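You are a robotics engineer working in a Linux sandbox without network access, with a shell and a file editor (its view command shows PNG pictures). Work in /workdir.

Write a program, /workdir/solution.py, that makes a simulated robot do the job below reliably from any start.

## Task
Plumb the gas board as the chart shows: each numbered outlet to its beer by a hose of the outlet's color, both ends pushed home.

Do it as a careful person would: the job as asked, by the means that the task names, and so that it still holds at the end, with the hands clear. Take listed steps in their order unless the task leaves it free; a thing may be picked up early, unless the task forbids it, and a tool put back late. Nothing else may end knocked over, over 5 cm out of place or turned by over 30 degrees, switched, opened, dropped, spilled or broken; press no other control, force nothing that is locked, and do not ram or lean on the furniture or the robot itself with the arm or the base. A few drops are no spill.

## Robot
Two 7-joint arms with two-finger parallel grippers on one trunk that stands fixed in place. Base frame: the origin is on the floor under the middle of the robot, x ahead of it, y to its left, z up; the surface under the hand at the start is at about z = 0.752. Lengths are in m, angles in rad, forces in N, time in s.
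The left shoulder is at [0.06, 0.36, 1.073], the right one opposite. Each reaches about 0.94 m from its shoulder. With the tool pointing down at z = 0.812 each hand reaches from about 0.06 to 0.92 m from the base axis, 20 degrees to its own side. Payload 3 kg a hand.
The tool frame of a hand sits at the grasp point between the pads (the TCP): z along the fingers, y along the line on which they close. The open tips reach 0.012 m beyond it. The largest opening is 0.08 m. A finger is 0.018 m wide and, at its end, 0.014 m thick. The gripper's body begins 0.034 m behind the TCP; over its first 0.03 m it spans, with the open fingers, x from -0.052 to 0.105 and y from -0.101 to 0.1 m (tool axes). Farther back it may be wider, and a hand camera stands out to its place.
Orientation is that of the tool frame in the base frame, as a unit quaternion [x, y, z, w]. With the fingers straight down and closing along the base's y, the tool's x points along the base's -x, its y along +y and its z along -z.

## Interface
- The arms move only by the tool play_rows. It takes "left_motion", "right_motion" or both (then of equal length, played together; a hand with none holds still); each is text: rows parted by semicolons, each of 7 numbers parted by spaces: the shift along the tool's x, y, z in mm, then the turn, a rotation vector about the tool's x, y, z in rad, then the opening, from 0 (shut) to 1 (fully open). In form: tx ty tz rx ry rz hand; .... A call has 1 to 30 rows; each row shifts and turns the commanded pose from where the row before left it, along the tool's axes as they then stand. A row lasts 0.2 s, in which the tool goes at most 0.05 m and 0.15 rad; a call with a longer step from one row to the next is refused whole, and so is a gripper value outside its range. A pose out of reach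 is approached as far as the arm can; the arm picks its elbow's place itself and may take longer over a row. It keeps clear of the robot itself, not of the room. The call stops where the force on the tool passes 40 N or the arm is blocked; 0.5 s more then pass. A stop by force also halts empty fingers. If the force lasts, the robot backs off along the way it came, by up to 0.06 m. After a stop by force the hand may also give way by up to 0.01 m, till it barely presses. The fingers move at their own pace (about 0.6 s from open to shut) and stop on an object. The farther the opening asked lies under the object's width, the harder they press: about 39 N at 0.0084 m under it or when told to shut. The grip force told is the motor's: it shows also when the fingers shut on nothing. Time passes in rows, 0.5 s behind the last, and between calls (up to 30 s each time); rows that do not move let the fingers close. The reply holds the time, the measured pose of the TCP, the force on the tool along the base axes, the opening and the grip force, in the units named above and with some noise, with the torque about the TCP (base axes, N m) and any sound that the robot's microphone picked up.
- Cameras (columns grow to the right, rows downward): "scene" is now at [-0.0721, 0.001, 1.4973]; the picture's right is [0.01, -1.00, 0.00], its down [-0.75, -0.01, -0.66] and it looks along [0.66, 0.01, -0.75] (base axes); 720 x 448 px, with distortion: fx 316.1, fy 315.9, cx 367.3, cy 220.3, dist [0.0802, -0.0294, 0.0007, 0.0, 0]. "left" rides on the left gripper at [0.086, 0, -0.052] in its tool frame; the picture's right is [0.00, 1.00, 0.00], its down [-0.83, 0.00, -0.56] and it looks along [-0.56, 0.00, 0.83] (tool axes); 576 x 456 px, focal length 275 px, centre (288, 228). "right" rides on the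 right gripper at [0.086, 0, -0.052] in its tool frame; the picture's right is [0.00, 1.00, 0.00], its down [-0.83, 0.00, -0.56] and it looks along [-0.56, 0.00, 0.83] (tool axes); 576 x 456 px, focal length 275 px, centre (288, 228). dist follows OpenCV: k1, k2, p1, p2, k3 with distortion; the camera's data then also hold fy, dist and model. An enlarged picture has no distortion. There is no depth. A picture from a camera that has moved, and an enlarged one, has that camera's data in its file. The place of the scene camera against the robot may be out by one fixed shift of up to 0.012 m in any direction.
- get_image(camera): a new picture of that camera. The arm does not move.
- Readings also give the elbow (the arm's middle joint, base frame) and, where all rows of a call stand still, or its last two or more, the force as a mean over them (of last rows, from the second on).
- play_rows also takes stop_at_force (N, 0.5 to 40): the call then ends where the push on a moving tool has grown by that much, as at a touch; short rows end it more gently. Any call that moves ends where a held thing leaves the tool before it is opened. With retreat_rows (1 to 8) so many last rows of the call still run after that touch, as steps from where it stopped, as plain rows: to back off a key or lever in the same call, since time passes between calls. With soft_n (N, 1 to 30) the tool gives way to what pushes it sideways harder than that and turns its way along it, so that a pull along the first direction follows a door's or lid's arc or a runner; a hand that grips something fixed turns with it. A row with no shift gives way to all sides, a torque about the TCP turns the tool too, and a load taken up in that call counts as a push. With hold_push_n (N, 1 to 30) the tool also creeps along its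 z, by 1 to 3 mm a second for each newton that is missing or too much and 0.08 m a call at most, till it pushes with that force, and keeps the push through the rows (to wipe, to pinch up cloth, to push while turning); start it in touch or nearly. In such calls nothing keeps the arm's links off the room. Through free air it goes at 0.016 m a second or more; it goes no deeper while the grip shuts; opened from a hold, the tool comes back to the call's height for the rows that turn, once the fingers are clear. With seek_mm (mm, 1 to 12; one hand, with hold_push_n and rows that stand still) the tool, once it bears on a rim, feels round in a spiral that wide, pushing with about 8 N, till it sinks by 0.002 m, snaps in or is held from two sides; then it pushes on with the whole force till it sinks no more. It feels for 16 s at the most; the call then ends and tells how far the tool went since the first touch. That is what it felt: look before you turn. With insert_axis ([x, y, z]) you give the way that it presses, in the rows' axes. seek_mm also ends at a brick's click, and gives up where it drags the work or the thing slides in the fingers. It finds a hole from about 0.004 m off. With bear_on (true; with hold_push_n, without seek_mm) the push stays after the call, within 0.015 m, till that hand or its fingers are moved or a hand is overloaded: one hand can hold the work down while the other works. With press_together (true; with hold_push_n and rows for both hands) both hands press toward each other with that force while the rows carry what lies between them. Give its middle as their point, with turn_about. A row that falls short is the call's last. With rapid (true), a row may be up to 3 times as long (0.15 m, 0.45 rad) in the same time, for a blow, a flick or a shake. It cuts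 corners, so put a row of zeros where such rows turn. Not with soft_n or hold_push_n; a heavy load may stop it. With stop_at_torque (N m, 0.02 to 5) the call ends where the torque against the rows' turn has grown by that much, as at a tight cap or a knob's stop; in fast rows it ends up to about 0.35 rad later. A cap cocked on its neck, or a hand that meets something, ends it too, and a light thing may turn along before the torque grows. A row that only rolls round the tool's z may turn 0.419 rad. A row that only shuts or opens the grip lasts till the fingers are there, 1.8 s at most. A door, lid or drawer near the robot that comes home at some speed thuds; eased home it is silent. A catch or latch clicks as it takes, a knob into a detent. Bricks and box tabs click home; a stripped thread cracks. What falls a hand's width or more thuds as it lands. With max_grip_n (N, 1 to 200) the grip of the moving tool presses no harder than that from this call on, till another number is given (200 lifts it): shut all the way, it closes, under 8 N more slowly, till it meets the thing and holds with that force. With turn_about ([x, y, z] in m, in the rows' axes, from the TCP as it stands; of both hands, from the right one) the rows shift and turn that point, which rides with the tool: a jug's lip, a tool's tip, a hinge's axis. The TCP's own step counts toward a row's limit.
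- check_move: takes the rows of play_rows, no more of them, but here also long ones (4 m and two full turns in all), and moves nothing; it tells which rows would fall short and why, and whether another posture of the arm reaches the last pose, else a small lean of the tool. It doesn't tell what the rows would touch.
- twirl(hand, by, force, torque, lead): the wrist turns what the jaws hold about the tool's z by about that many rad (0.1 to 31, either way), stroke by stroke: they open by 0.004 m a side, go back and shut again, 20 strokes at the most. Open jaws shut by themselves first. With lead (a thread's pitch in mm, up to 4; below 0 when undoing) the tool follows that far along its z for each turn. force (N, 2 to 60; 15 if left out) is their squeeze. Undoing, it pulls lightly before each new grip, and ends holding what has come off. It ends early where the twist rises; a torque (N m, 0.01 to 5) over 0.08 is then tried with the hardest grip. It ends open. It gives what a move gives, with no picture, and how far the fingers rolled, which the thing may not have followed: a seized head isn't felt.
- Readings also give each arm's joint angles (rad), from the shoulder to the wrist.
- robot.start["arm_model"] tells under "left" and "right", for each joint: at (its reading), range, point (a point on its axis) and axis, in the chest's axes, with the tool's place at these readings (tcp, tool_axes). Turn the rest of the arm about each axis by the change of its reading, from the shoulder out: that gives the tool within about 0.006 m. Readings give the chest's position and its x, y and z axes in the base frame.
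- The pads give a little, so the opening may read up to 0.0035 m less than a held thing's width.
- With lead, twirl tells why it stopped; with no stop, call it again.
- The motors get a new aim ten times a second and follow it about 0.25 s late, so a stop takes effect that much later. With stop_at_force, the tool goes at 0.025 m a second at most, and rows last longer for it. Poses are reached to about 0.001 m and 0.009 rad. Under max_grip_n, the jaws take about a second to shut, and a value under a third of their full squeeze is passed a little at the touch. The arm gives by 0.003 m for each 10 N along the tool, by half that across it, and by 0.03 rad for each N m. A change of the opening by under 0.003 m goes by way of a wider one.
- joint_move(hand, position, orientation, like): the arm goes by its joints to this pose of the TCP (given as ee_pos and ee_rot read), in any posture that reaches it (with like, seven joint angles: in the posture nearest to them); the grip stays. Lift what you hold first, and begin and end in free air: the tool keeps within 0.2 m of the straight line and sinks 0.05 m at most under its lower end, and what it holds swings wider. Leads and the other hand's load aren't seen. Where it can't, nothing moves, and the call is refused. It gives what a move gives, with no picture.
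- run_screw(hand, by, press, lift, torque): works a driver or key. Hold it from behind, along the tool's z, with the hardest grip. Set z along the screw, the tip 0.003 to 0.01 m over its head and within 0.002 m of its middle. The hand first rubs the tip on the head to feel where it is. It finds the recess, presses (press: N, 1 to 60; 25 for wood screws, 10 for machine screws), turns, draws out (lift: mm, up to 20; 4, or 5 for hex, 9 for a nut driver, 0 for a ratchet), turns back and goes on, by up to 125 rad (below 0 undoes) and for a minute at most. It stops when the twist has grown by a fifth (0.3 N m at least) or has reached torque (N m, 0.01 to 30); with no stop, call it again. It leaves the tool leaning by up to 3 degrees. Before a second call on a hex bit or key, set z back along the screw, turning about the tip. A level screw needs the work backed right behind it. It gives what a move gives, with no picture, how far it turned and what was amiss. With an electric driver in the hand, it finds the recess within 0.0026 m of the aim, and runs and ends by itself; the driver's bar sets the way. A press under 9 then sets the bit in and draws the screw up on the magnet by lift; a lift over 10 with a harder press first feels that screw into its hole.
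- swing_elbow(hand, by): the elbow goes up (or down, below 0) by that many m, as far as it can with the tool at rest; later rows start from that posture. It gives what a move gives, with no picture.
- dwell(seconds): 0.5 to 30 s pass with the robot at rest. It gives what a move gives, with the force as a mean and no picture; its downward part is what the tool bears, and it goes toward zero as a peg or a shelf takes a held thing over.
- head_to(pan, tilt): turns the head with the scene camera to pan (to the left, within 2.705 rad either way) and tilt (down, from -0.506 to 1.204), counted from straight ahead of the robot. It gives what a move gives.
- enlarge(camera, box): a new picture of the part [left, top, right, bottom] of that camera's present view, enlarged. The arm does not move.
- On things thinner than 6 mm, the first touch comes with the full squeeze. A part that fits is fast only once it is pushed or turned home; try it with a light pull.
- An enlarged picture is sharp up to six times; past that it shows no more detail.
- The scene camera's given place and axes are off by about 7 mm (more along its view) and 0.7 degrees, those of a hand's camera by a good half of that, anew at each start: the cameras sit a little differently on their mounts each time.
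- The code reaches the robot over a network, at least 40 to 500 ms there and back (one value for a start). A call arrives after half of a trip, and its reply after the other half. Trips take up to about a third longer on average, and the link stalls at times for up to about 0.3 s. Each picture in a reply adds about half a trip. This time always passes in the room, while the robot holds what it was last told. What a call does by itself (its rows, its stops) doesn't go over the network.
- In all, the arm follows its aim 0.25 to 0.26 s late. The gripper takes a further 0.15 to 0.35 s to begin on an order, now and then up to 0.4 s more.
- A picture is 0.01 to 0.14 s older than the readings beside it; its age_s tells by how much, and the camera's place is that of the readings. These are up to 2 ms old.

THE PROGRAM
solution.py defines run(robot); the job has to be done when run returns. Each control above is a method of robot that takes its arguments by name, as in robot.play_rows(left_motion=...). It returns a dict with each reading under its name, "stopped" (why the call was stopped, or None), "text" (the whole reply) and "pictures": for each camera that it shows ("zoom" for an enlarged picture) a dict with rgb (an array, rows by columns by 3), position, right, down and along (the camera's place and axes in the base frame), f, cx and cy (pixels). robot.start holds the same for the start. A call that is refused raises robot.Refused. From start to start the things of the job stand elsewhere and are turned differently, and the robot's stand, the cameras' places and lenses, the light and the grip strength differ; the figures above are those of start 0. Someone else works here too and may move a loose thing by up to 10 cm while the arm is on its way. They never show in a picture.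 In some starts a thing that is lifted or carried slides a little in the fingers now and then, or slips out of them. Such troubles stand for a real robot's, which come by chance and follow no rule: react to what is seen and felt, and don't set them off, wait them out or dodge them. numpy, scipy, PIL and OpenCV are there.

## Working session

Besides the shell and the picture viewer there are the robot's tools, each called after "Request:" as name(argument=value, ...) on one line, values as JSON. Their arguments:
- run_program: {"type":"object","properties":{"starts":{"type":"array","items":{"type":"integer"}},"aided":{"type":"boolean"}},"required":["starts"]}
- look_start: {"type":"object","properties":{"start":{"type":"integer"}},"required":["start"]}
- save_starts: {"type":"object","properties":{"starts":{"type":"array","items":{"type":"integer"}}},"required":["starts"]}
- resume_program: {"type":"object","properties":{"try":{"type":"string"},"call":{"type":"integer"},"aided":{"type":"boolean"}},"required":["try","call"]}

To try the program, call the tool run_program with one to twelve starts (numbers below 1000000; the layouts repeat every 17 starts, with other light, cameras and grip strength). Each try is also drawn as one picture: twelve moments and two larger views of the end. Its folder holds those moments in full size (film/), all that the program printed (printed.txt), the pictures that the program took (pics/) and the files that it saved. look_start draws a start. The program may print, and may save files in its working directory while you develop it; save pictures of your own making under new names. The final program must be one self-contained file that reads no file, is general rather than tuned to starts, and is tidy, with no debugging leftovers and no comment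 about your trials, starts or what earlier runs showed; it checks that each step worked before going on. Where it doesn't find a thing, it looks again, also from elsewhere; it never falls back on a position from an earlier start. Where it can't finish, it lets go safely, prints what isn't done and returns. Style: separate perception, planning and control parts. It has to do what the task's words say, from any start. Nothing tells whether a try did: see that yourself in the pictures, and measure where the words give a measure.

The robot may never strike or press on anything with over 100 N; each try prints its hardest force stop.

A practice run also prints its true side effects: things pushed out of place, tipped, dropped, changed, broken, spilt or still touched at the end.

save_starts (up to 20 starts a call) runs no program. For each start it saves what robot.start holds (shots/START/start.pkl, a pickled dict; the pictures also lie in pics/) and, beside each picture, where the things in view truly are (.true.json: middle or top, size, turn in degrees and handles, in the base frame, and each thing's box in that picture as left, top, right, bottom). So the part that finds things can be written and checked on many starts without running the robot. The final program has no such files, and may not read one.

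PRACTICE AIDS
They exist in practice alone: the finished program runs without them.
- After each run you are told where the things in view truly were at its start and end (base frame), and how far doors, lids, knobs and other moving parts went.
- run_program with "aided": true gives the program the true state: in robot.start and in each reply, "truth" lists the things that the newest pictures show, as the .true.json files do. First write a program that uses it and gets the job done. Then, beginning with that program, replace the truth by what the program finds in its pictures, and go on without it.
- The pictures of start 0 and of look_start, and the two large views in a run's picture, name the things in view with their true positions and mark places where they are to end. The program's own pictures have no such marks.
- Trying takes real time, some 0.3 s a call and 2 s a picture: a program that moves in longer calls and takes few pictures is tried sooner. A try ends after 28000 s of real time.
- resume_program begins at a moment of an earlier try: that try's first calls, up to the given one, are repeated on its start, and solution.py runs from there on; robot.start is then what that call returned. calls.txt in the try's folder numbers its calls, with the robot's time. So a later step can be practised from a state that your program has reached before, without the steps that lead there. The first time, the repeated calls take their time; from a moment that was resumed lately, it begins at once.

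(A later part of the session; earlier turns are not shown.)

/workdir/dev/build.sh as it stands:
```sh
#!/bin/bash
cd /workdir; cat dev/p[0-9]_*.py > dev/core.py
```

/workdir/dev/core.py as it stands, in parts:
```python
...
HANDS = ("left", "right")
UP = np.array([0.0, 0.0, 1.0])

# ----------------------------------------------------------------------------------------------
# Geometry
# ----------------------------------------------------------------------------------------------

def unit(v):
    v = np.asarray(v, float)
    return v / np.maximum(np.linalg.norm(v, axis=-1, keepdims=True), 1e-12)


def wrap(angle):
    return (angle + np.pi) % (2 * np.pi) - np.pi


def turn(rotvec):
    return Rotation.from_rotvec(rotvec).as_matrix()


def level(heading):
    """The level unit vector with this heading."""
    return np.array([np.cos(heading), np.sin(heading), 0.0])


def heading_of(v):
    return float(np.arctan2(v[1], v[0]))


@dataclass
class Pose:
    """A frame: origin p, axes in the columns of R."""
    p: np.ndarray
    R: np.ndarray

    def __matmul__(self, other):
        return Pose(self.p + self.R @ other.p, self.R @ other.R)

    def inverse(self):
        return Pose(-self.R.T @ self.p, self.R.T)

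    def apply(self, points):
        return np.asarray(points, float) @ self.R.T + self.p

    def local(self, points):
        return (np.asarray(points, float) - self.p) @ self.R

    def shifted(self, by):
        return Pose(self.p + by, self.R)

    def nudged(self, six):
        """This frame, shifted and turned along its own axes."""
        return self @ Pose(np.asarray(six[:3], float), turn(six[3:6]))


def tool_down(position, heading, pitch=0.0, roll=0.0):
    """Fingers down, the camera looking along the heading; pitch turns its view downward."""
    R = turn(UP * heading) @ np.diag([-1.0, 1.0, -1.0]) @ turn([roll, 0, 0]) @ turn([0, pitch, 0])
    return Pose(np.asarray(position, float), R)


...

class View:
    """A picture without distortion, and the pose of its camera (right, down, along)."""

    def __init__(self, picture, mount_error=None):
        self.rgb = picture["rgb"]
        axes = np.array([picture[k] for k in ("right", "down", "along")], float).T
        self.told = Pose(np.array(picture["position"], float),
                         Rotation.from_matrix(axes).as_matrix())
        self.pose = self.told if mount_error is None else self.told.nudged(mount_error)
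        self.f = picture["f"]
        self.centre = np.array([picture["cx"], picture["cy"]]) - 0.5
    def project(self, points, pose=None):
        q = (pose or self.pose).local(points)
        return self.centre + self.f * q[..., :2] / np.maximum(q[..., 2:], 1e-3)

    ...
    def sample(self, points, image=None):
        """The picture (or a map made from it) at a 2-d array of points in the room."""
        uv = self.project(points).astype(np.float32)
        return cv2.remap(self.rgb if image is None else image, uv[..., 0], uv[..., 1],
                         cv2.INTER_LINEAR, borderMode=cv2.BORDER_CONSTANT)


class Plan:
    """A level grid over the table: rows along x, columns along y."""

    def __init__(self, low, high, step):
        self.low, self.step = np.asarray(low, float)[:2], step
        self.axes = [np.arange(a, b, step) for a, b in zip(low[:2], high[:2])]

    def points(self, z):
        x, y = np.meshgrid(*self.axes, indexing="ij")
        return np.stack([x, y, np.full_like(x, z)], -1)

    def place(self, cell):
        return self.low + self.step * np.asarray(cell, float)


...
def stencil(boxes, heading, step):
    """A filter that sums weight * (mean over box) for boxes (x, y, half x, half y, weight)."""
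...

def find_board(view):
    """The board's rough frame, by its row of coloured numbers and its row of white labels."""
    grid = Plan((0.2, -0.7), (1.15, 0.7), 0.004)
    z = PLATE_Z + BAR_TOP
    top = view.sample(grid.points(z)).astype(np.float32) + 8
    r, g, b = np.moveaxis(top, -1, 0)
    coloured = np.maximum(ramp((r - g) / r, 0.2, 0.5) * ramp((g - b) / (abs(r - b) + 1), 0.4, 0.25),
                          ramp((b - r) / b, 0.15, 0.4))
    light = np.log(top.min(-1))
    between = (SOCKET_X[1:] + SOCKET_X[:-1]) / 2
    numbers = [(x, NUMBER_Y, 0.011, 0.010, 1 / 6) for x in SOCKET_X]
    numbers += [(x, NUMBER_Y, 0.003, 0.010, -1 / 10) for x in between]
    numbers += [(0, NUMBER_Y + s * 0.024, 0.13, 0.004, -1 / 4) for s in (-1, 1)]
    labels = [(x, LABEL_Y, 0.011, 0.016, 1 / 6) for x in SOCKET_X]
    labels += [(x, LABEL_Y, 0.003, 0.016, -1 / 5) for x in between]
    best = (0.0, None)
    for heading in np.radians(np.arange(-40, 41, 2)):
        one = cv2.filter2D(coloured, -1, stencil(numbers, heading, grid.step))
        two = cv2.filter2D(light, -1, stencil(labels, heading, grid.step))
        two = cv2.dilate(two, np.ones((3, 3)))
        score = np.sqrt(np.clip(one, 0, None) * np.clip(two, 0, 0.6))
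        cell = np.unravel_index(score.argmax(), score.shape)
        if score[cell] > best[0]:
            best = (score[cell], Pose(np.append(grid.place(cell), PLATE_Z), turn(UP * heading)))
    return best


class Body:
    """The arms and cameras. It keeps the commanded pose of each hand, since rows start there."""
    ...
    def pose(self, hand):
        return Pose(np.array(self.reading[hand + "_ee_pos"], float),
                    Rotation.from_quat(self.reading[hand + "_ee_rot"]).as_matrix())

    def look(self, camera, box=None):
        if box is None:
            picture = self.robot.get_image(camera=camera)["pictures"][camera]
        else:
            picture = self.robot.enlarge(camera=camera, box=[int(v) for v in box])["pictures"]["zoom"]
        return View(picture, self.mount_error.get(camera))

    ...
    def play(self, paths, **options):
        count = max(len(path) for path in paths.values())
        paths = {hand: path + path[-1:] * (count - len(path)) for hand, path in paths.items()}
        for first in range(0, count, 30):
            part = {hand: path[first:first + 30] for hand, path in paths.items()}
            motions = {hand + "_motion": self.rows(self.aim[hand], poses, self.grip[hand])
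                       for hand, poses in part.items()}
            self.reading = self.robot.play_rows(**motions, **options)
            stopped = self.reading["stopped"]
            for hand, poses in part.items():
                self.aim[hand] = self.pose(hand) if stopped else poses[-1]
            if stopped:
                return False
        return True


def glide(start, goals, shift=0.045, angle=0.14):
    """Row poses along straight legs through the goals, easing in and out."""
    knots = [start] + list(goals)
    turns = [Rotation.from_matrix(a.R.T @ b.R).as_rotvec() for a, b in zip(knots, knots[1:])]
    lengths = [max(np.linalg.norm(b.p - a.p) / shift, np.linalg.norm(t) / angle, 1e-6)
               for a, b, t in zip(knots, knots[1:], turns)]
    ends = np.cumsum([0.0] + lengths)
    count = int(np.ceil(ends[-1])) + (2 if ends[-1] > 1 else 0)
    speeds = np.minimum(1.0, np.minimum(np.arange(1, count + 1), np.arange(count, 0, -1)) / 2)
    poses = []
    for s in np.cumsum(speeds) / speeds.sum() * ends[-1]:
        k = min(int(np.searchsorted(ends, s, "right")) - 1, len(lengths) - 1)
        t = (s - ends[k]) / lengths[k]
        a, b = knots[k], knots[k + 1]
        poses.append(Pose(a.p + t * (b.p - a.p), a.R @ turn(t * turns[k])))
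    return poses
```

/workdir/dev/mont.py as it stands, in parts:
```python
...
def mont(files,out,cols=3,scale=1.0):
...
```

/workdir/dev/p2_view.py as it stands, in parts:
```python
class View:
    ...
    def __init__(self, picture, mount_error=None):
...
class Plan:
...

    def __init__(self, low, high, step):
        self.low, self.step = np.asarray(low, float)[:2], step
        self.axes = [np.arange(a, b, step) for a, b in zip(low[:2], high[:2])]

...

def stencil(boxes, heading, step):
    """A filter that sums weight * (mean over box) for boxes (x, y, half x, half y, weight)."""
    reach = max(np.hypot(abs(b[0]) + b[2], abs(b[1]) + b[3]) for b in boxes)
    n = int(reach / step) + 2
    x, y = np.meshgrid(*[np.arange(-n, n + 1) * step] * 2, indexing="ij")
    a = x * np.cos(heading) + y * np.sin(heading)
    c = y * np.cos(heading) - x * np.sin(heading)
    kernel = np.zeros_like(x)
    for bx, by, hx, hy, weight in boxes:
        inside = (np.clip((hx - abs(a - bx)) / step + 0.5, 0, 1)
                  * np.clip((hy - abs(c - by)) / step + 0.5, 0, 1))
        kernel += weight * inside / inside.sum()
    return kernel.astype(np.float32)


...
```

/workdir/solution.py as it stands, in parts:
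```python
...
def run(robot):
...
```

```bash
cd /workdir; cat > dev/p1_dims.py <<'EOF'


# ----------------------------------------------------------------------------------------------
# Measures of the things
# ----------------------------------------------------------------------------------------------

# The board's frame lies on its plate, midway between the sockets: x along the bars, y toward the
# numbered one. Whatever differs between the bars is listed for OUTLETS, then for BEERS.
OUTLETS, BEERS = 0, 1
SIDE = (1.0, -1.0)
PLATE_Z = 0.752                      # about; where the search for the board begins
PLATE_THICKNESS = 0.012
BAR_TOP = 0.046
SOCKET_X = 0.044 * (2.5 - np.arange(6))
SOCKET_Y, SOCKET_Z = 0.125, 0.030    # the mouths
LABEL_Y = (0.1525, -0.158)
LABEL_HALF = ((0.017, 0.015), (0.0155, 0.025))

# The hand camera on its mount, in the tool frame.
CAMERA = Pose(np.array([0.086, 0.0, -0.052]),
              np.array([[0.0, -0.827, -0.562], [1.0, 0.0, 0.0], [0.0, -0.562, 0.827]]))


def looking_at(target, distance, heading, pitch):
    """The tool pose from which the hand camera has the target in the middle of its picture."""
    tool = tool_down(np.zeros(3), heading, pitch)
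    return tool.shifted(target - (tool @ CAMERA).apply([0, 0, distance]))
EOF
python3 - <<'EOF'
s=open('/workdir/dev/p2_view.py').read()
s=s[:s.index('def find_board')]
s=s.replace('''

class View:''','''

# ----------------------------------------------------------------------------------------------
# Perception: pictures
# ----------------------------------------------------------------------------------------------

class View:''').replace('class Plan:','class Grid:')
s+='''# ----------------------------------------------------------------------------------------------
# Perception: the board, and the cameras' true places
# ----------------------------------------------------------------------------------------------

def label_strength(rgb, bar):
    """High on a bar's labels (coloured for outlets, white for beers) and low around them."""
    c = rgb.astype(np.float32) + 10
    if bar == BEERS:
        return np.sqrt(c.min(-1) / 255)
    yellow = np.clip(np.minimum(c[..., 0], c[..., 1]) - c[..., 2], 0, None)
    return (abs(c[..., 0] - c[..., 2]) - yellow) / c.max(-1)


def label_sides(bar, width):
    """One stencil's boxes for each of a label's four borders."""
    hx, hy = LABEL_HALF[bar]
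    return [[(sx * (hx + k * width), sy * (hy + k * width),
              width if sx else hx - 0.003, width if sy else hy - 0.003, -k) for k in (-1, 1)]
            for sx, sy in ((1, 0), (-1, 0), (0, 1), (0, -1))]


def find_board(view):
    """The board's rough frame by its two rows of labels, or None."""
    grid = Grid((0.2, -0.7), (1.15, 0.7), 0.003)
    top = view.sample(grid.points(PLATE_Z + BAR_TOP))
    strengths = [label_strength(top, bar) for bar in (OUTLETS, BEERS)]
    best, board = 0.2, None
    for heading in np.radians(np.arange(-45, 46, 1.5)):
        R, score = turn(UP * heading), 0
        for bar, strength in enumerate(strengths):
            borders = [cv2.filter2D(strength, -1, stencil(side, heading, grid.step))
                       for side in label_sides(bar, 0.0025)]
            label = np.mean(borders, 0) + np.minimum(borders[0], borders[1])
            label = np.sqrt(np.clip(cv2.dilate(label, np.ones((2, 2))), 0, 0.3))
            for x in SOCKET_X:
                offset = np.round(R[:2, :2] @ [x, LABEL_Y[bar]] / grid.step).astype(int)
                score = score + np.roll(label, -offset, (0, 1)) / 12
        cell = np.unravel_index(score.argmax(), score.shape)
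        if score[cell] > best:
            best, board = score[cell], Pose(np.append(grid.place(cell), PLATE_Z), R)
    return board


def peak(values):
    """Where a row of values is highest, to a fraction of a step; None if at either end."""
    k = int(np.argmax(values))
    if k in (0, len(values) - 1):
        return None
    before, top, after = values[k - 1:k + 2]
    return k + (before - after) / min(2 * (before + after - 2 * top), -1e-9)


def label_marks(view, board, reach):
    """The labels whose four borders show, as (middle in the board's frame, pixel)."""
    marks, step, near = [], 0.0005, 5
    for bar, (hx, hy) in enumerate(LABEL_HALF):
        rim = np.array([hx, hy]) + reach + 0.008
        grid = Grid([SOCKET_X[-1], LABEL_Y[bar]] - rim, [SOCKET_X[0], LABEL_Y[bar]] + rim, step)
        strength = label_strength(view.sample(board.apply(grid.points(BAR_TOP))), bar)
        borders = [cv2.filter2D(strength, -1, stencil(side, 0, step))
                   for side in label_sides(bar, 0.001)]
        whole, n = np.sum(borders, 0), int(reach / step)
        cells = np.round(([[x, LABEL_Y[bar]] for x in SOCKET_X] - grid.low) / step).astype(int)
        row = sum(whole[i - n:i + n + 1, j - n:j + n + 1] for i, j in cells)
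        cells += np.array(np.unravel_index(row.argmax(), row.shape)) - n
        for x, (i, j) in zip(SOCKET_X, cells):
            across = [b[i - near:i + near + 1, j] for b in borders[:2]]
            across += [b[i, j - near:j + near + 1] for b in borders[2:]]
            peaks = [peak(values) for values in across]
            if None in peaks or min(values.max() for values in across) < 0.04:
                continue
            peaks = np.reshape(peaks, (2, 2)) - near
            if np.ptp(peaks, axis=1).max() * step < 0.002:
                seen = np.append(grid.place((i, j) + peaks.mean(1)), BAR_TOP)
                marks.append(([x, LABEL_Y[bar], BAR_TOP], view.project(board.apply(seen))))
    return marks


def calibrate(views, board):
    """Fit the board's frame and each camera's mount error to the labels in all views.

    Returns the frame, the errors, and for each camera how many marks agree with the fit.
    """
    cameras = list(views)
    spread = np.array([[0.008] * 3 + [0.012] * 3 if camera == "scene" else [0.004] * 3 + [0.007] * 3
                       for camera in cameras])

    def unpack(x):
        return Pose(x[:3], turn(UP * x[3])), dict(zip(cameras, x[4:].reshape(-1, 6)))

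    def misses(x, found):
        frame, errors = unpack(x)
        return [view.project(frame.apply(points), view.told.nudged(errors[camera])) - pixels
                for camera, view, points, pixels in found]

    def residuals(x, found):
        return np.concatenate([m.ravel() for m in misses(x, found)] + [0.25 * x[4:] / spread.ravel()])

    x = np.concatenate([board.p, [heading_of(board.R[:, 0])], np.zeros(spread.size)])
    for reach, scale in ((0.035, 2.0), (0.008, 0.7), (0.002, 0.4)):
        (board, errors), found = unpack(x), []
        for camera in cameras:
            for view in views[camera]:
                view.pose = view.told.nudged(errors[camera])
                marks = label_marks(view, board, reach)
                if marks:
                    found.append((camera, view, *map(np.array, zip(*marks))))
        x = least_squares(residuals, x, args=(found,), loss="cauchy", f_scale=scale, x_scale=1e-3).x
    agreeing = dict.fromkeys(cameras, 0)
    for (camera, *_), miss in zip(found, misses(x, found)):
        agreeing[camera] += int((np.linalg.norm(miss, axis=1) < 1.0).sum())
    return *unpack(x), agreeing
'''
open('/workdir/dev/p2_view.py','w').write(s)
EOF
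dev/build.sh; cat > dev/t_ba.py <<'EOF'
import sys,pickle,time; sys.path.insert(0,'dev')
from core import *; from mont import mont
np.set_printoptions(precision=4,suppress=True,linewidth=200)
D={s:pickle.load(open(f'runs/006_start{s}/D.pkl','rb')) for s in (0,8,13,16)}
ims=[]
for s in D:
    t=time.time(); board=find_board(D[s]['scene']); t1=time.time()
    V={h:[D[s][h,k][0] for k in range(5) if not(h=='left' and s in(8,16) and k>2)] for h in HANDS}; V['scene']=[D[s]['labels']]
    b,err,n=calibrate(V,board)
    print(s,board.p,b.p,heading_of(b.R[:,0]),n,t1-t,time.time()-t1); print('  ',*err.values())
    for bar,h,k in((0,'left',1),(1,'right',1)):
        v=D[s][h,k][0]; v.pose=v.told.nudged(err[h])
        im=cv2.resize(v.rgb,None,fx=3,fy=3,interpolation=cv2.INTER_CUBIC)
        uv=(v.project(b.apply([[x,SIDE[bar]*SOCKET_Y,SOCKET_Z] for x in SOCKET_X]))+.5)*3-.5
        for u in uv: cv2.circle(im,tuple(np.round(u*16).astype(int)),24,(0,255,0),-1,cv2.LINE_AA,4)
        ims+=[cv2.getRectSubPix(im,(150,150),tuple(map(float,u))) for u in uv]
mont(ims,'tmp/a.png',12)
for s in range(17):
    p=pickle.load(open(f'/workdir/shots/{s}/start.pkl','rb'))['pictures']['scene']
    K=np.array([[p['f'],0,p['cx']-.5],[0,p['fy'],p['cy']-.5],[0,0,1]])
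    p['rgb']=cv2.undistort(p['rgb'],K,p['dist'])
    b=find_board(View(p)); print(s,b and b.p,end='; ')
EOF
python3 dev/t_ba.py
```

```text
0 [ 0.629 -0.037  0.752] [ 0.6104 -0.0305  0.7528] 0.0004547223305743626 {'left': 21, 'right': 34, 'scene': 12} 22.134883642196655 9.635864734649658
   [-0.0011 -0.0021 -0.0001 -0.0034  0.0015 -0.0122] [-0.0038  0.0021  0.0073  0.0069  0.0032  0.0069] [-0.0019  0.0072  0.0111 -0.004  -0.0035  0.0023]
8 [ 0.617 -0.16   0.752] [ 0.6098 -0.1305  0.7526] -0.0020245347481020145 {'left': 12, 'right': 35, 'scene': 12} 19.791237354278564 7.481529712677002
   [ 0.0012  0.0015 -0.0043  0.0186 -0.0134 -0.0079] [-0.0004 -0.0004 -0.0009  0.0013  0.0041  0.0056] [-0.0067  0.0077  0.003   0.0044 -0.0198  0.0078]
13 [0.605 0.08  0.752] [0.6102 0.0692 0.7522] -0.0016895907087520008 {'left': 22, 'right': 34, 'scene': 12} 19.56345295906067 9.538707971572876
   [-0.0021 -0.0012  0.0006  0.0065 -0.0052 -0.006 ] [ 0.0016  0.0015 -0.003  -0.008  -0.0005  0.01  ] [-0.0006 -0.0001 -0.0093  0.0062  0.0115 -0.0107]
16 [ 0.656 -0.073  0.752] [ 0.6603 -0.0808  0.7527] 2.2580082651793186e-05 {'left': 14, 'right': 33, 'scene': 12} 19.48476243019104 7.093867063522339
   [ 0.008  -0.002  -0.001   0.01   -0.0062 -0.0012] [-0.0012  0.0037 -0.0054  0.0077 -0.0049  0.0014] [0.0073 0.0019 0.0209 0.0071 0.0041 0.0086]
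0 [ 0.629 -0.034  0.752]; 1 [ 0.635 -0.121  0.752]; 2 [ 0.653 -0.031  0.752]; 3 [ 0.665 -0.088  0.752]; 4 [ 0.602 -0.034  0.752]; 5 [0.68  0.017 0.752]; 6 [ 0.653 -0.1    0.752]; 7 [0.683 0.026 0.752]; 8 [ 0.614 -0.157  0.752]; 9 [ 0.686 -0.082  0.752]; 10 [ 0.635 -0.064  0.752]; 11 [0.623 0.077 0.752]; 12 [ 0.614 -0.034  0.752]; 13 [0.602 0.08  0.752]; 14 [ 0.617 -0.025  0.752]; 15 [0.599 0.014 0.752]; 16 [ 0.656 -0.07   0.752]; 
```

View /workdir/tmp/a.png

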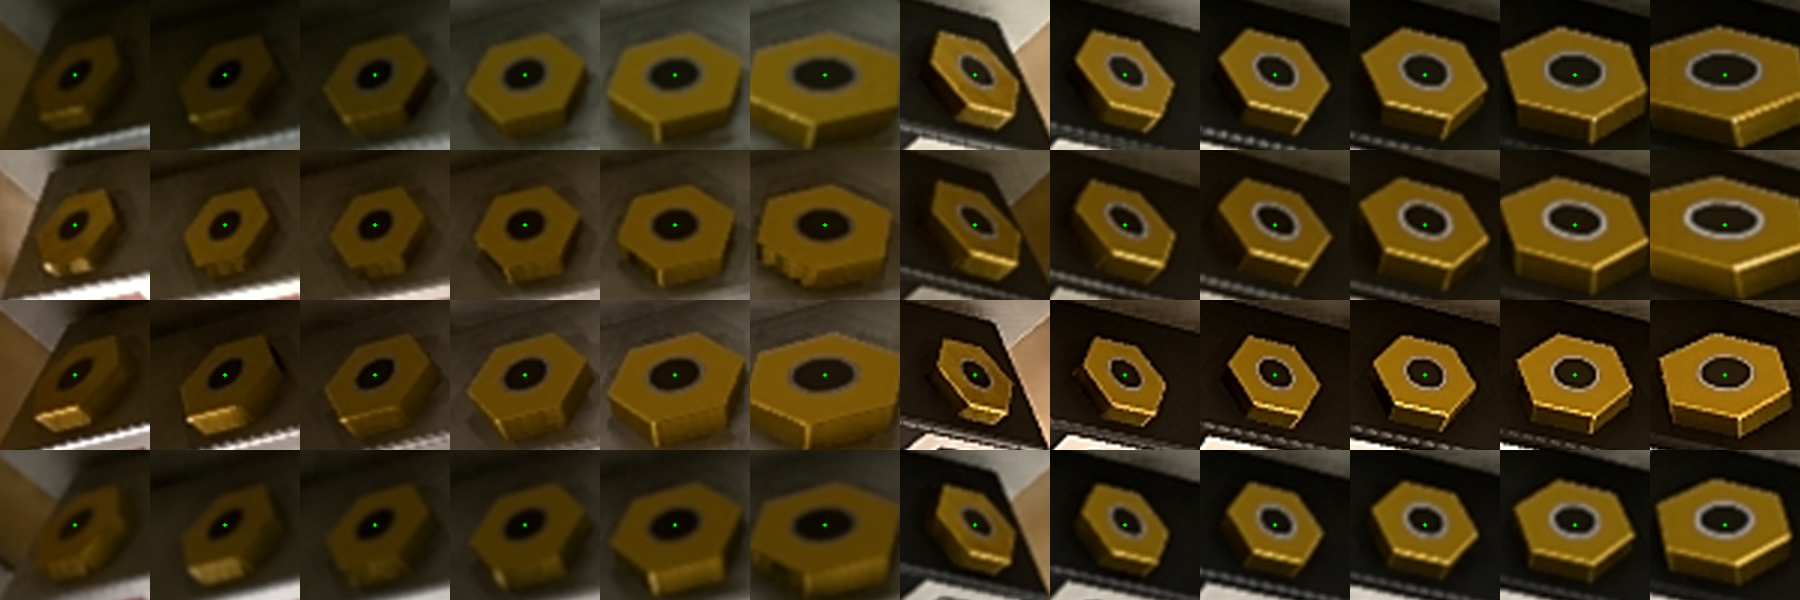

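```bash
cd /workdir; cat > dev/t_prof.py <<'EOF'
import sys,pickle,time,cProfile,pstats; sys.path.insert(0,'dev')
from core import *
D=pickle.load(open(f'runs/006_start0/D.pkl','rb'))
print(cv2.getNumThreads())
def f():
    board=find_board(D['scene'])
    V={h:[D[h,k][0] for k in range(5)] for h in HANDS}; V['scene']=[D['labels']]
    calibrate(V,board)
cProfile.run('f()','tmp/prof'); pstats.Stats('tmp/prof').sort_stats('tottime').print_stats(8)
EOF
python3 dev/t_prof.py | tail -18; python3 -c "
import numpy as np,time
a=np.random.rand(1000,1000).astype('f4');t=time.time()
for i in range(100): b=a*a+1
print(time.time()-t)
t=time.time();x=0
for i in range(3000000): x+=i
print(time.time()-t)"
```

```text
Mon Dec 21 16:28:19 2026    tmp/prof

         248909 function calls (248824 primitive calls) in 28.295 seconds

   Ordered by: internal time
   List reduced from 248 to 8 due to restriction <8>

   ncalls  tottime  percall  cumtime  percall filename:lineno(function)
      752   25.518    0.034   25.518    0.034 {filter2D}
     3826    0.520    0.000    0.520    0.000 {method 'reduce' of 'numpy.ufunc' objects}
     7897    0.352    0.000    0.539    0.000 /workdir/dev/core.py:121(project)
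     7896    0.295    0.000    0.298    0.000 /workdir/dev/core.py:58(apply)
     7897    0.184    0.000    0.186    0.000 /workdir/dev/core.py:61(local)
      752    0.152    0.000    0.376    0.001 /workdir/dev/core.py:171(stencil)
        1    0.144    0.144   18.191   18.191 /workdir/dev/core.py:207(find_board)


0.13353514671325684
0.5346708297729492
```

```bash
cd /workdir; python3 - <<'EOF'
s=open('/workdir/dev/p2_view.py').read()
a=s.index('def stencil'); b=s.index('# ------',a)
s=s[:a]+'''def box_mean(image, step, x, y, half_x, half_y):
    """At each cell of a grid's image, the mean over a box whose middle lies x, y from the cell."""
    size = [2 * round(half / step - 0.5) + 1 for half in (half_y, half_x)]
    return np.roll(cv2.blur(image, size), (-round(x / step), -round(y / step)), (0, 1))


'''+s[b:]
a=s.index('def label_sides'); b=s.index('def peak')
s=s[:a]+'''def label_borders(strength, step, bar, band):
    """For a label about each cell, the fall in strength across each of its four borders."""
    hx, hy = LABEL_HALF[bar]
    borders = []
    for sx, sy in ((1, 0), (-1, 0), (0, 1), (0, -1)):
        size = (band if sx else hx - 0.003, band if sy else hy - 0.003)
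        inner, outer = (box_mean(strength, step, sx * (hx + d), sy * (hy + d), *size)
                        for d in (-band, band))
        borders.append(inner - outer)
    return borders


def find_board(view):
    """The board's rough frame by its two rows of labels, or None."""
    grid = Grid((-0.45, -0.7), (0.45, 0.7), 0.003)
    best, board = 0.2, None
    for heading in np.radians(np.arange(-40, 41, 2.5)):
        frame = Pose(np.array([0.7, 0.0, PLATE_Z]), turn(UP * heading))
        top, score = view.sample(frame.apply(grid.points(BAR_TOP))), 0
        for bar in (OUTLETS, BEERS):
            borders = label_borders(label_strength(top, bar), grid.step, bar, 0.003)
            label = np.mean(borders, 0) + np.minimum(borders[0], borders[1])
            label = np.sqrt(np.clip(cv2.dilate(label, np.ones((3, 3))), 0, 0.3))
            for x in SOCKET_X:
                offset = (-round(x / grid.step), -round(LABEL_Y[bar] / grid.step))
                score = score + np.roll(label, offset, (0, 1)) / 12
        score = cv2.blur(score, (3, 3))
        cell = np.unravel_index(score.argmax(), score.shape)
        if score[cell] > best:
            best, board = score[cell], frame.nudged([*grid.place(cell), 0, 0, 0, 0])
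    return board


'''+s[b:]
s=s.replace('''        borders = [cv2.filter2D(strength, -1, stencil(side, 0, step))
                   for side in label_sides(bar, 0.001)]
''','''        borders = label_borders(strength, step, bar, 0.001)
''')
s=s.replace('def __init__(self, low, high, step):','def __init__(self, low, high, step):')
open('/workdir/dev/p2_view.py','w').write(s)
s=open('/workdir/dev/p1_dims.py').read()
s=s.replace('BAR_TOP = 0.046','BAR_TOP = 0.0465')
open('/workdir/dev/p1_dims.py','w').write(s)
EOF
dev/build.sh; python3 dev/t_prof.py | tail -14; python3 dev/t_ba.py
```

```text
   Ordered by: internal time
   List reduced from 249 to 8 due to restriction <8>

   ncalls  tottime  percall  cumtime  percall filename:lineno(function)
     2289    1.305    0.001    1.305    0.001 {method 'reduce' of 'numpy.ufunc' objects}
     7557    0.713    0.000    1.037    0.000 /workdir/dev/core.py:121(project)
     7557    0.613    0.000    0.617    0.000 /workdir/dev/core.py:58(apply)
     1089    0.489    0.000    0.489    0.000 {blur}
     7557    0.320    0.000    0.324    0.000 /workdir/dev/core.py:61(local)
      132    0.161    0.001    1.424    0.011 /workdir/dev/core.py:181(label_strength)


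0 [ 0.625 -0.037  0.752] [ 0.6104 -0.0305  0.7523] 0.00035528142631663135 {'left': 22, 'right': 34, 'scene': 12} 2.3589534759521484 2.571458101272583
   [-0.0011 -0.002  -0.0001 -0.0033  0.0013 -0.0121] [-0.0039  0.0021  0.0073  0.0069  0.0033  0.007 ] [-0.0018  0.0071  0.011  -0.0041 -0.0036  0.0023]
8 [ 0.616 -0.157  0.752] [ 0.6098 -0.1305  0.7521] -0.0019836893239823846 {'left': 9, 'right': 35, 'scene': 12} 2.20033860206604 2.208162546157837
   [ 0.0015  0.0017 -0.0044  0.0195 -0.0144 -0.0089] [-0.0004 -0.0004 -0.0009  0.0014  0.0041  0.0056] [-0.0067  0.0078  0.003   0.0044 -0.0197  0.0078]
13 [0.601 0.077 0.752] [0.6103 0.0698 0.751 ] 0.0003472174888867717 {'left': 33, 'right': 28, 'scene': 12} 2.1639106273651123 2.6231508255004883
   [-0.0021 -0.0015  0.0012  0.0051 -0.0036 -0.0079] [ 0.0016  0.0016 -0.0024 -0.0066  0.0017  0.0079] [ 0.0002  0.0001 -0.0088  0.0061  0.01   -0.0121]
16 [ 0.655 -0.07   0.752] [ 0.6603 -0.0808  0.7522] 3.4765864705029285e-06 {'left': 14, 'right': 33, 'scene': 12} 1.9434685707092285 1.3351833820343018
   [ 0.008  -0.0019 -0.001   0.0101 -0.0062 -0.0012] [-0.0012  0.0037 -0.0054  0.0077 -0.0049  0.0014] [0.0071 0.0019 0.0208 0.007  0.0043 0.0086]
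0 [ 0.625 -0.037  0.752]; 1 [ 0.634 -0.121  0.752]; 2 [ 0.652 -0.037  0.752]; 3 [ 0.664 -0.091  0.752]; 4 [ 0.598 -0.034  0.752]; 5 [0.679 0.017 0.752]; 6 [ 0.649 -0.1    0.752]; 7 [0.679 0.023 0.752]; 8 [ 0.61  -0.157  0.752]; 9 [ 0.682 -0.082  0.752]; 10 [ 0.634 -0.067  0.752]; 11 [0.619 0.077 0.752]; 12 [ 0.613 -0.034  0.752]; 13 [0.601 0.08  0.752]; 14 [ 0.616 -0.028  0.752]; 15 [0.598 0.014 0.752]; 16 [ 0.655 -0.07   0.752]; 
```

```bash
cd /workdir; python3 - <<'EOF'
s=open('/workdir/dev/p5_ctl.py').read()
s=s.replace('''            stopped = self.reading["stopped"]
            for hand, poses in part.items():
                self.aim[hand] = self.pose(hand) if stopped else poses[-1]
            if stopped:
                return False
        return True
''','''            short = [hand for hand, poses in part.items()
                     if self.reading["stopped"] or not close(self.pose(hand), poses[-1])]
            for hand, poses in part.items():
                self.aim[hand] = self.pose(hand) if hand in short else poses[-1]
            if short:
                return False
        return True

    def move(self, goals, rest=0, **options):
        return self.play({hand: glide(self.aim[hand], poses) + poses[-1:] * rest
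                          for hand, poses in goals.items()}, **options)

    def set_grip(self, hand, opening):
        self.grip[hand] = opening / 0.08
        self.play({hand: [self.aim[hand]]})
''')
s=s.replace('''def glide(''','''def close(a, b, shift=0.006, angle=0.04):
    return (np.linalg.norm(a.p - b.p) < shift
            and Rotation.from_matrix(a.R.T @ b.R).magnitude() < angle)


def glide(''')
open('/workdir/dev/p5_ctl.py','w').write(s)
EOF
dev/build.sh; cat > dev/aid.py <<'EOF'
import sys,pickle,time,json; sys.path.insert(0,'/workdir/dev')
from core import *
np.set_printoptions(precision=4,suppress=True,linewidth=200)
rad=np.radians
PARK={'left':tool_down([0.36,0.54,1.05],0),'right':tool_down([0.36,-0.56,1.05],0)}
class Rec:
    """records pictures with their truth"""
    def __init__(s,robot): s.r=robot; s.start=robot.start; s.Refused=robot.Refused; s.log=[]; s.tag=''
    def __getattr__(s,n):
        def f(**k):
            r=getattr(s.r,n)(**k)
            if n in('get_image','enlarge'):
                p=dict(list(r['pictures'].values())[0]); p['rgb']=cv2.imencode('.png',p['rgb'])[1]
                s.log.append(dict(tag=s.tag,camera=k['camera'],pic=p,truth=r.get('truth'))); s.truth=r.get('truth')
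            return r
        return f
def box(v0,pts):
    uv=v0.project(pts); return [*uv.min(0),*uv.max(0)]
def setup(b):
    b.move({h:[PARK[h]] for h in HANDS})
    b.reading=b.robot.head_to(pan=0,tilt=0.75)
    b.v0=View(b.robot.get_image(camera='scene')['pictures']['scene'])
    board=find_board(b.look('scene',[120,60,600,360]))
    V={'scene':[b.look('scene',box(b.v0,board.apply([[x,y,0.05] for x in(-.16,.16) for y in (-.19,.19)])))]}
    for h,s in zip(HANDS,SIDE):
        V[h]=[]
        for k,(y,d,hd,pt) in enumerate([(0.15,0.22,0,12),(0.15,0.22,55,8),(0.06,0.30,-70,5),(0.15,0.19,-80,15)]):
            g=looking_at(board.apply([0,s*y,BAR_TOP]),d,s*rad(hd),rad(pt))
            ok=b.move({h:[Pose(np.array([g.p[0]-0.05,g.p[1],1.02]),g.R)]*(k==0)+[g]},rest=2)
            if not ok: print('short',h,k,b.reading['text'])
            V[h].append(b.look(h))
        b.move({h:[b.aim[h].shifted(0.1*UP),PARK[h]]})
    board,err,n=calibrate(V,board); b.mount_error=err
    print('board',board.p,heading_of(board.R[:,0]),n,err)
    return board
def plugs(truth):
    out=[]
    for t in truth:
        if 'plug' in t['name']:
            h=rad(t['yaw']+90); out.append((t['name'].split()[0],Pose(np.array(t['centre'])-0.008*level(h),turn(UP*h)),t['tilt']))
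    return out
def say(b,h,what):
    r=b.reading
    print(f"[{r['clock']}] {what} {h} off",(b.pose(h).p-b.aim[h].p),'F',r[h+'_contact_force'],r.get(h+'_mean force',''),'op',r[h+'_opening'],r.get('heard',''),r['stopped'] or '',[l for l in r['text'].split('\n') if 'went' in l or 'short' in l or 'reach' in l])
EOF
cat > solution.py <<'EOF'
import sys; sys.path.insert(0,'/workdir/dev')
from aid import *
GRIP=tool_down([0,0,0.0068],np.pi,rad(12))
def lean(plug,roll):
    # roll about the plug's axis so that the hand leans toward the robot
    s=np.sign(plug.R[0,1]) or 1
    return plug@Pose(np.zeros(3),turn([s*roll,0,0]))
def pick(b,h,plug,via):
    g=plug@GRIP
    b.grip[h]=0.034/0.08
    ok=b.move({h:via+[g.shifted(UP*0.10)]},rest=1); say(b,h,'above')
    b.robot.tag='above'; b.look(h)
    b.move({h:[g.shifted(UP*0.04)]},rest=1); b.robot.tag='near'; b.look(h)
    b.move({h:[g.shifted(UP*0.015)]})
    b.move({h:[g]},stop_at_force=6); say(b,h,'down')
    b.set_grip(h,0); say(b,h,'grip')
def socket(board,bar,k,gap):
    f=board@Pose(np.array([SOCKET_X[k],SIDE[bar]*(SOCKET_Y-0.0325-gap),SOCKET_Z]),turn(UP*SIDE[bar]*np.pi/2))
    return lean(f,rad(10 if k<2 else 0))
def insert(b,h,board,bar,k):
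    b.move({h:[socket(board,bar,k,0.004)@GRIP]},rest=1); say(b,h,'pre')
    b.robot.tag='pre'; b.look(h,[168,250,408,440])
    b.move({h:[socket(board,bar,k,-0.024)@GRIP]},stop_at_force=18); say(b,h,'push')
    d=board.local((b.pose(h)@GRIP.inverse()).apply([0.0325,0,0])); print('  tip',d-[SOCKET_X[k],SIDE[bar]*SOCKET_Y,SOCKET_Z])
    if abs(d[1])-SOCKET_Y<0.014:
        b.play({h:[b.aim[h]]*2},hold_push_n=20,seek_mm=4,insert_axis=[float(v) for v in GRIP.R[0]]); say(b,h,'seek')
        d=board.local((b.pose(h)@GRIP.inverse()).apply([0.0325,0,0])); print('  tip',d-[SOCKET_X[k],SIDE[bar]*SOCKET_Y,SOCKET_Z])
    b.robot.tag='home'; b.look(h,[168,250,408,440])
    b.move({h:[b.pose(h)]})
    b.set_grip(h,0.03)
    b.move({h:[b.aim[h].shifted(UP*0.1)]})
def run(robot):
    b=Body(Rec(robot))
    try: job(b)
    finally: pickle.dump(dict(log=b.robot.log,err=b.mount_error,board=b.board),open('D.pkl','wb'))
def job(b):
    board=b.board=setup(b)
    def view(y0,y1):
        b.robot.tag='survey'
        b.look('scene',box(b.v0,board.apply([[x,y,0.0] for x in(-.24,.28) for y in (y0,y1)]))); return plugs(b.robot.truth)
    for pair,colour,bar in [((0,2),'red',0),((1,0),'red',0),((3,3),'red',1),((2,5),'red',1),((4,1),'blue',0),((5,4),'blue',1)]:
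        s=SIDE[bar]; h=HANDS[bar]; o=HANDS[1-bar]; k=pair[bar]
        P=[p for c,p,t in view(s*0.2,s*0.5) if c==colour and s*board.local(p.p)[1]>0.2]
        plug=min(P,key=lambda p:p.p[0]); print('==',pair,plug.p)
        pick(b,h,plug,[Pose(np.array([0.5,plug.p[1],1.0]),(plug@GRIP).R)])
        g=b.aim[h]
        hi=socket(board,bar,k,0.05)
        mid=Pose(np.array([0.56,(g.p[1]+hi.p[1])/2,1.04]),turn(UP*np.pi))@GRIP
        b.move({h:[g.shifted(UP*0.28)]}); b.robot.tag='held'; b.look(h,[168,250,408,440])
        b.move({h:[mid,hi.shifted(UP*0.25)@GRIP]}); say(b,h,'over')
        b.move({h:[socket(board,bar,k,0.03).shifted(UP*0.03)@GRIP,socket(board,bar,k,0.015)@GRIP]})
        insert(b,h,board,bar,k)
        b.move({h:[b.aim[h].shifted(UP*0.1+[-0.1,0,0]),PARK[h]]})
        P=[(p,t) for c,p,t in view(-0.17,0.17) if c==colour and abs(board.local(p.p)[1])<0.2]
        P=[(p,t) for p,t in P if min(np.linalg.norm(p.p-socket(board,r,j,-0.016).p) for r in(0,1) for j in range(6))>0.006]
        print('loose',[(board.local(p.p),np.degrees(heading_of(p.R[:,0])),t) for p,t in P])
        plug=P[0][0]; k2=pair[1-bar]
        pick(b,o,plug,[Pose(np.array([0.5,plug.p[1]-s*0.1,1.0]),(plug@GRIP).R)])
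        x1,x2=SOCKET_X[k],SOCKET_X[k2]
        w=[plug.shifted(UP*0.06), board@Pose(np.array([x1-0.14,0,0.075]),turn(UP*np.pi)),
           board@Pose(np.array([(x1-0.1+x2)/2,-s*0.065,0.075]),turn(UP*(np.pi+s*rad(70)))),socket(board,1-bar,k2,0.015).shifted(UP*0.045)]
        b.move({o:[p@GRIP for p in w]}); say(b,o,'over')
        b.robot.tag='held'; b.look(o,[168,250,408,440])
        b.move({o:[socket(board,1-bar,k2,0.012)@GRIP]}); say(b,o,'low')
        insert(b,o,board,1-bar,k2)
        b.move({o:[b.aim[o].shifted(UP*0.1+[-0.1,0,0]),PARK[o]]})
    view(-0.17,0.17)
EOF
```

```text
(no output)
```

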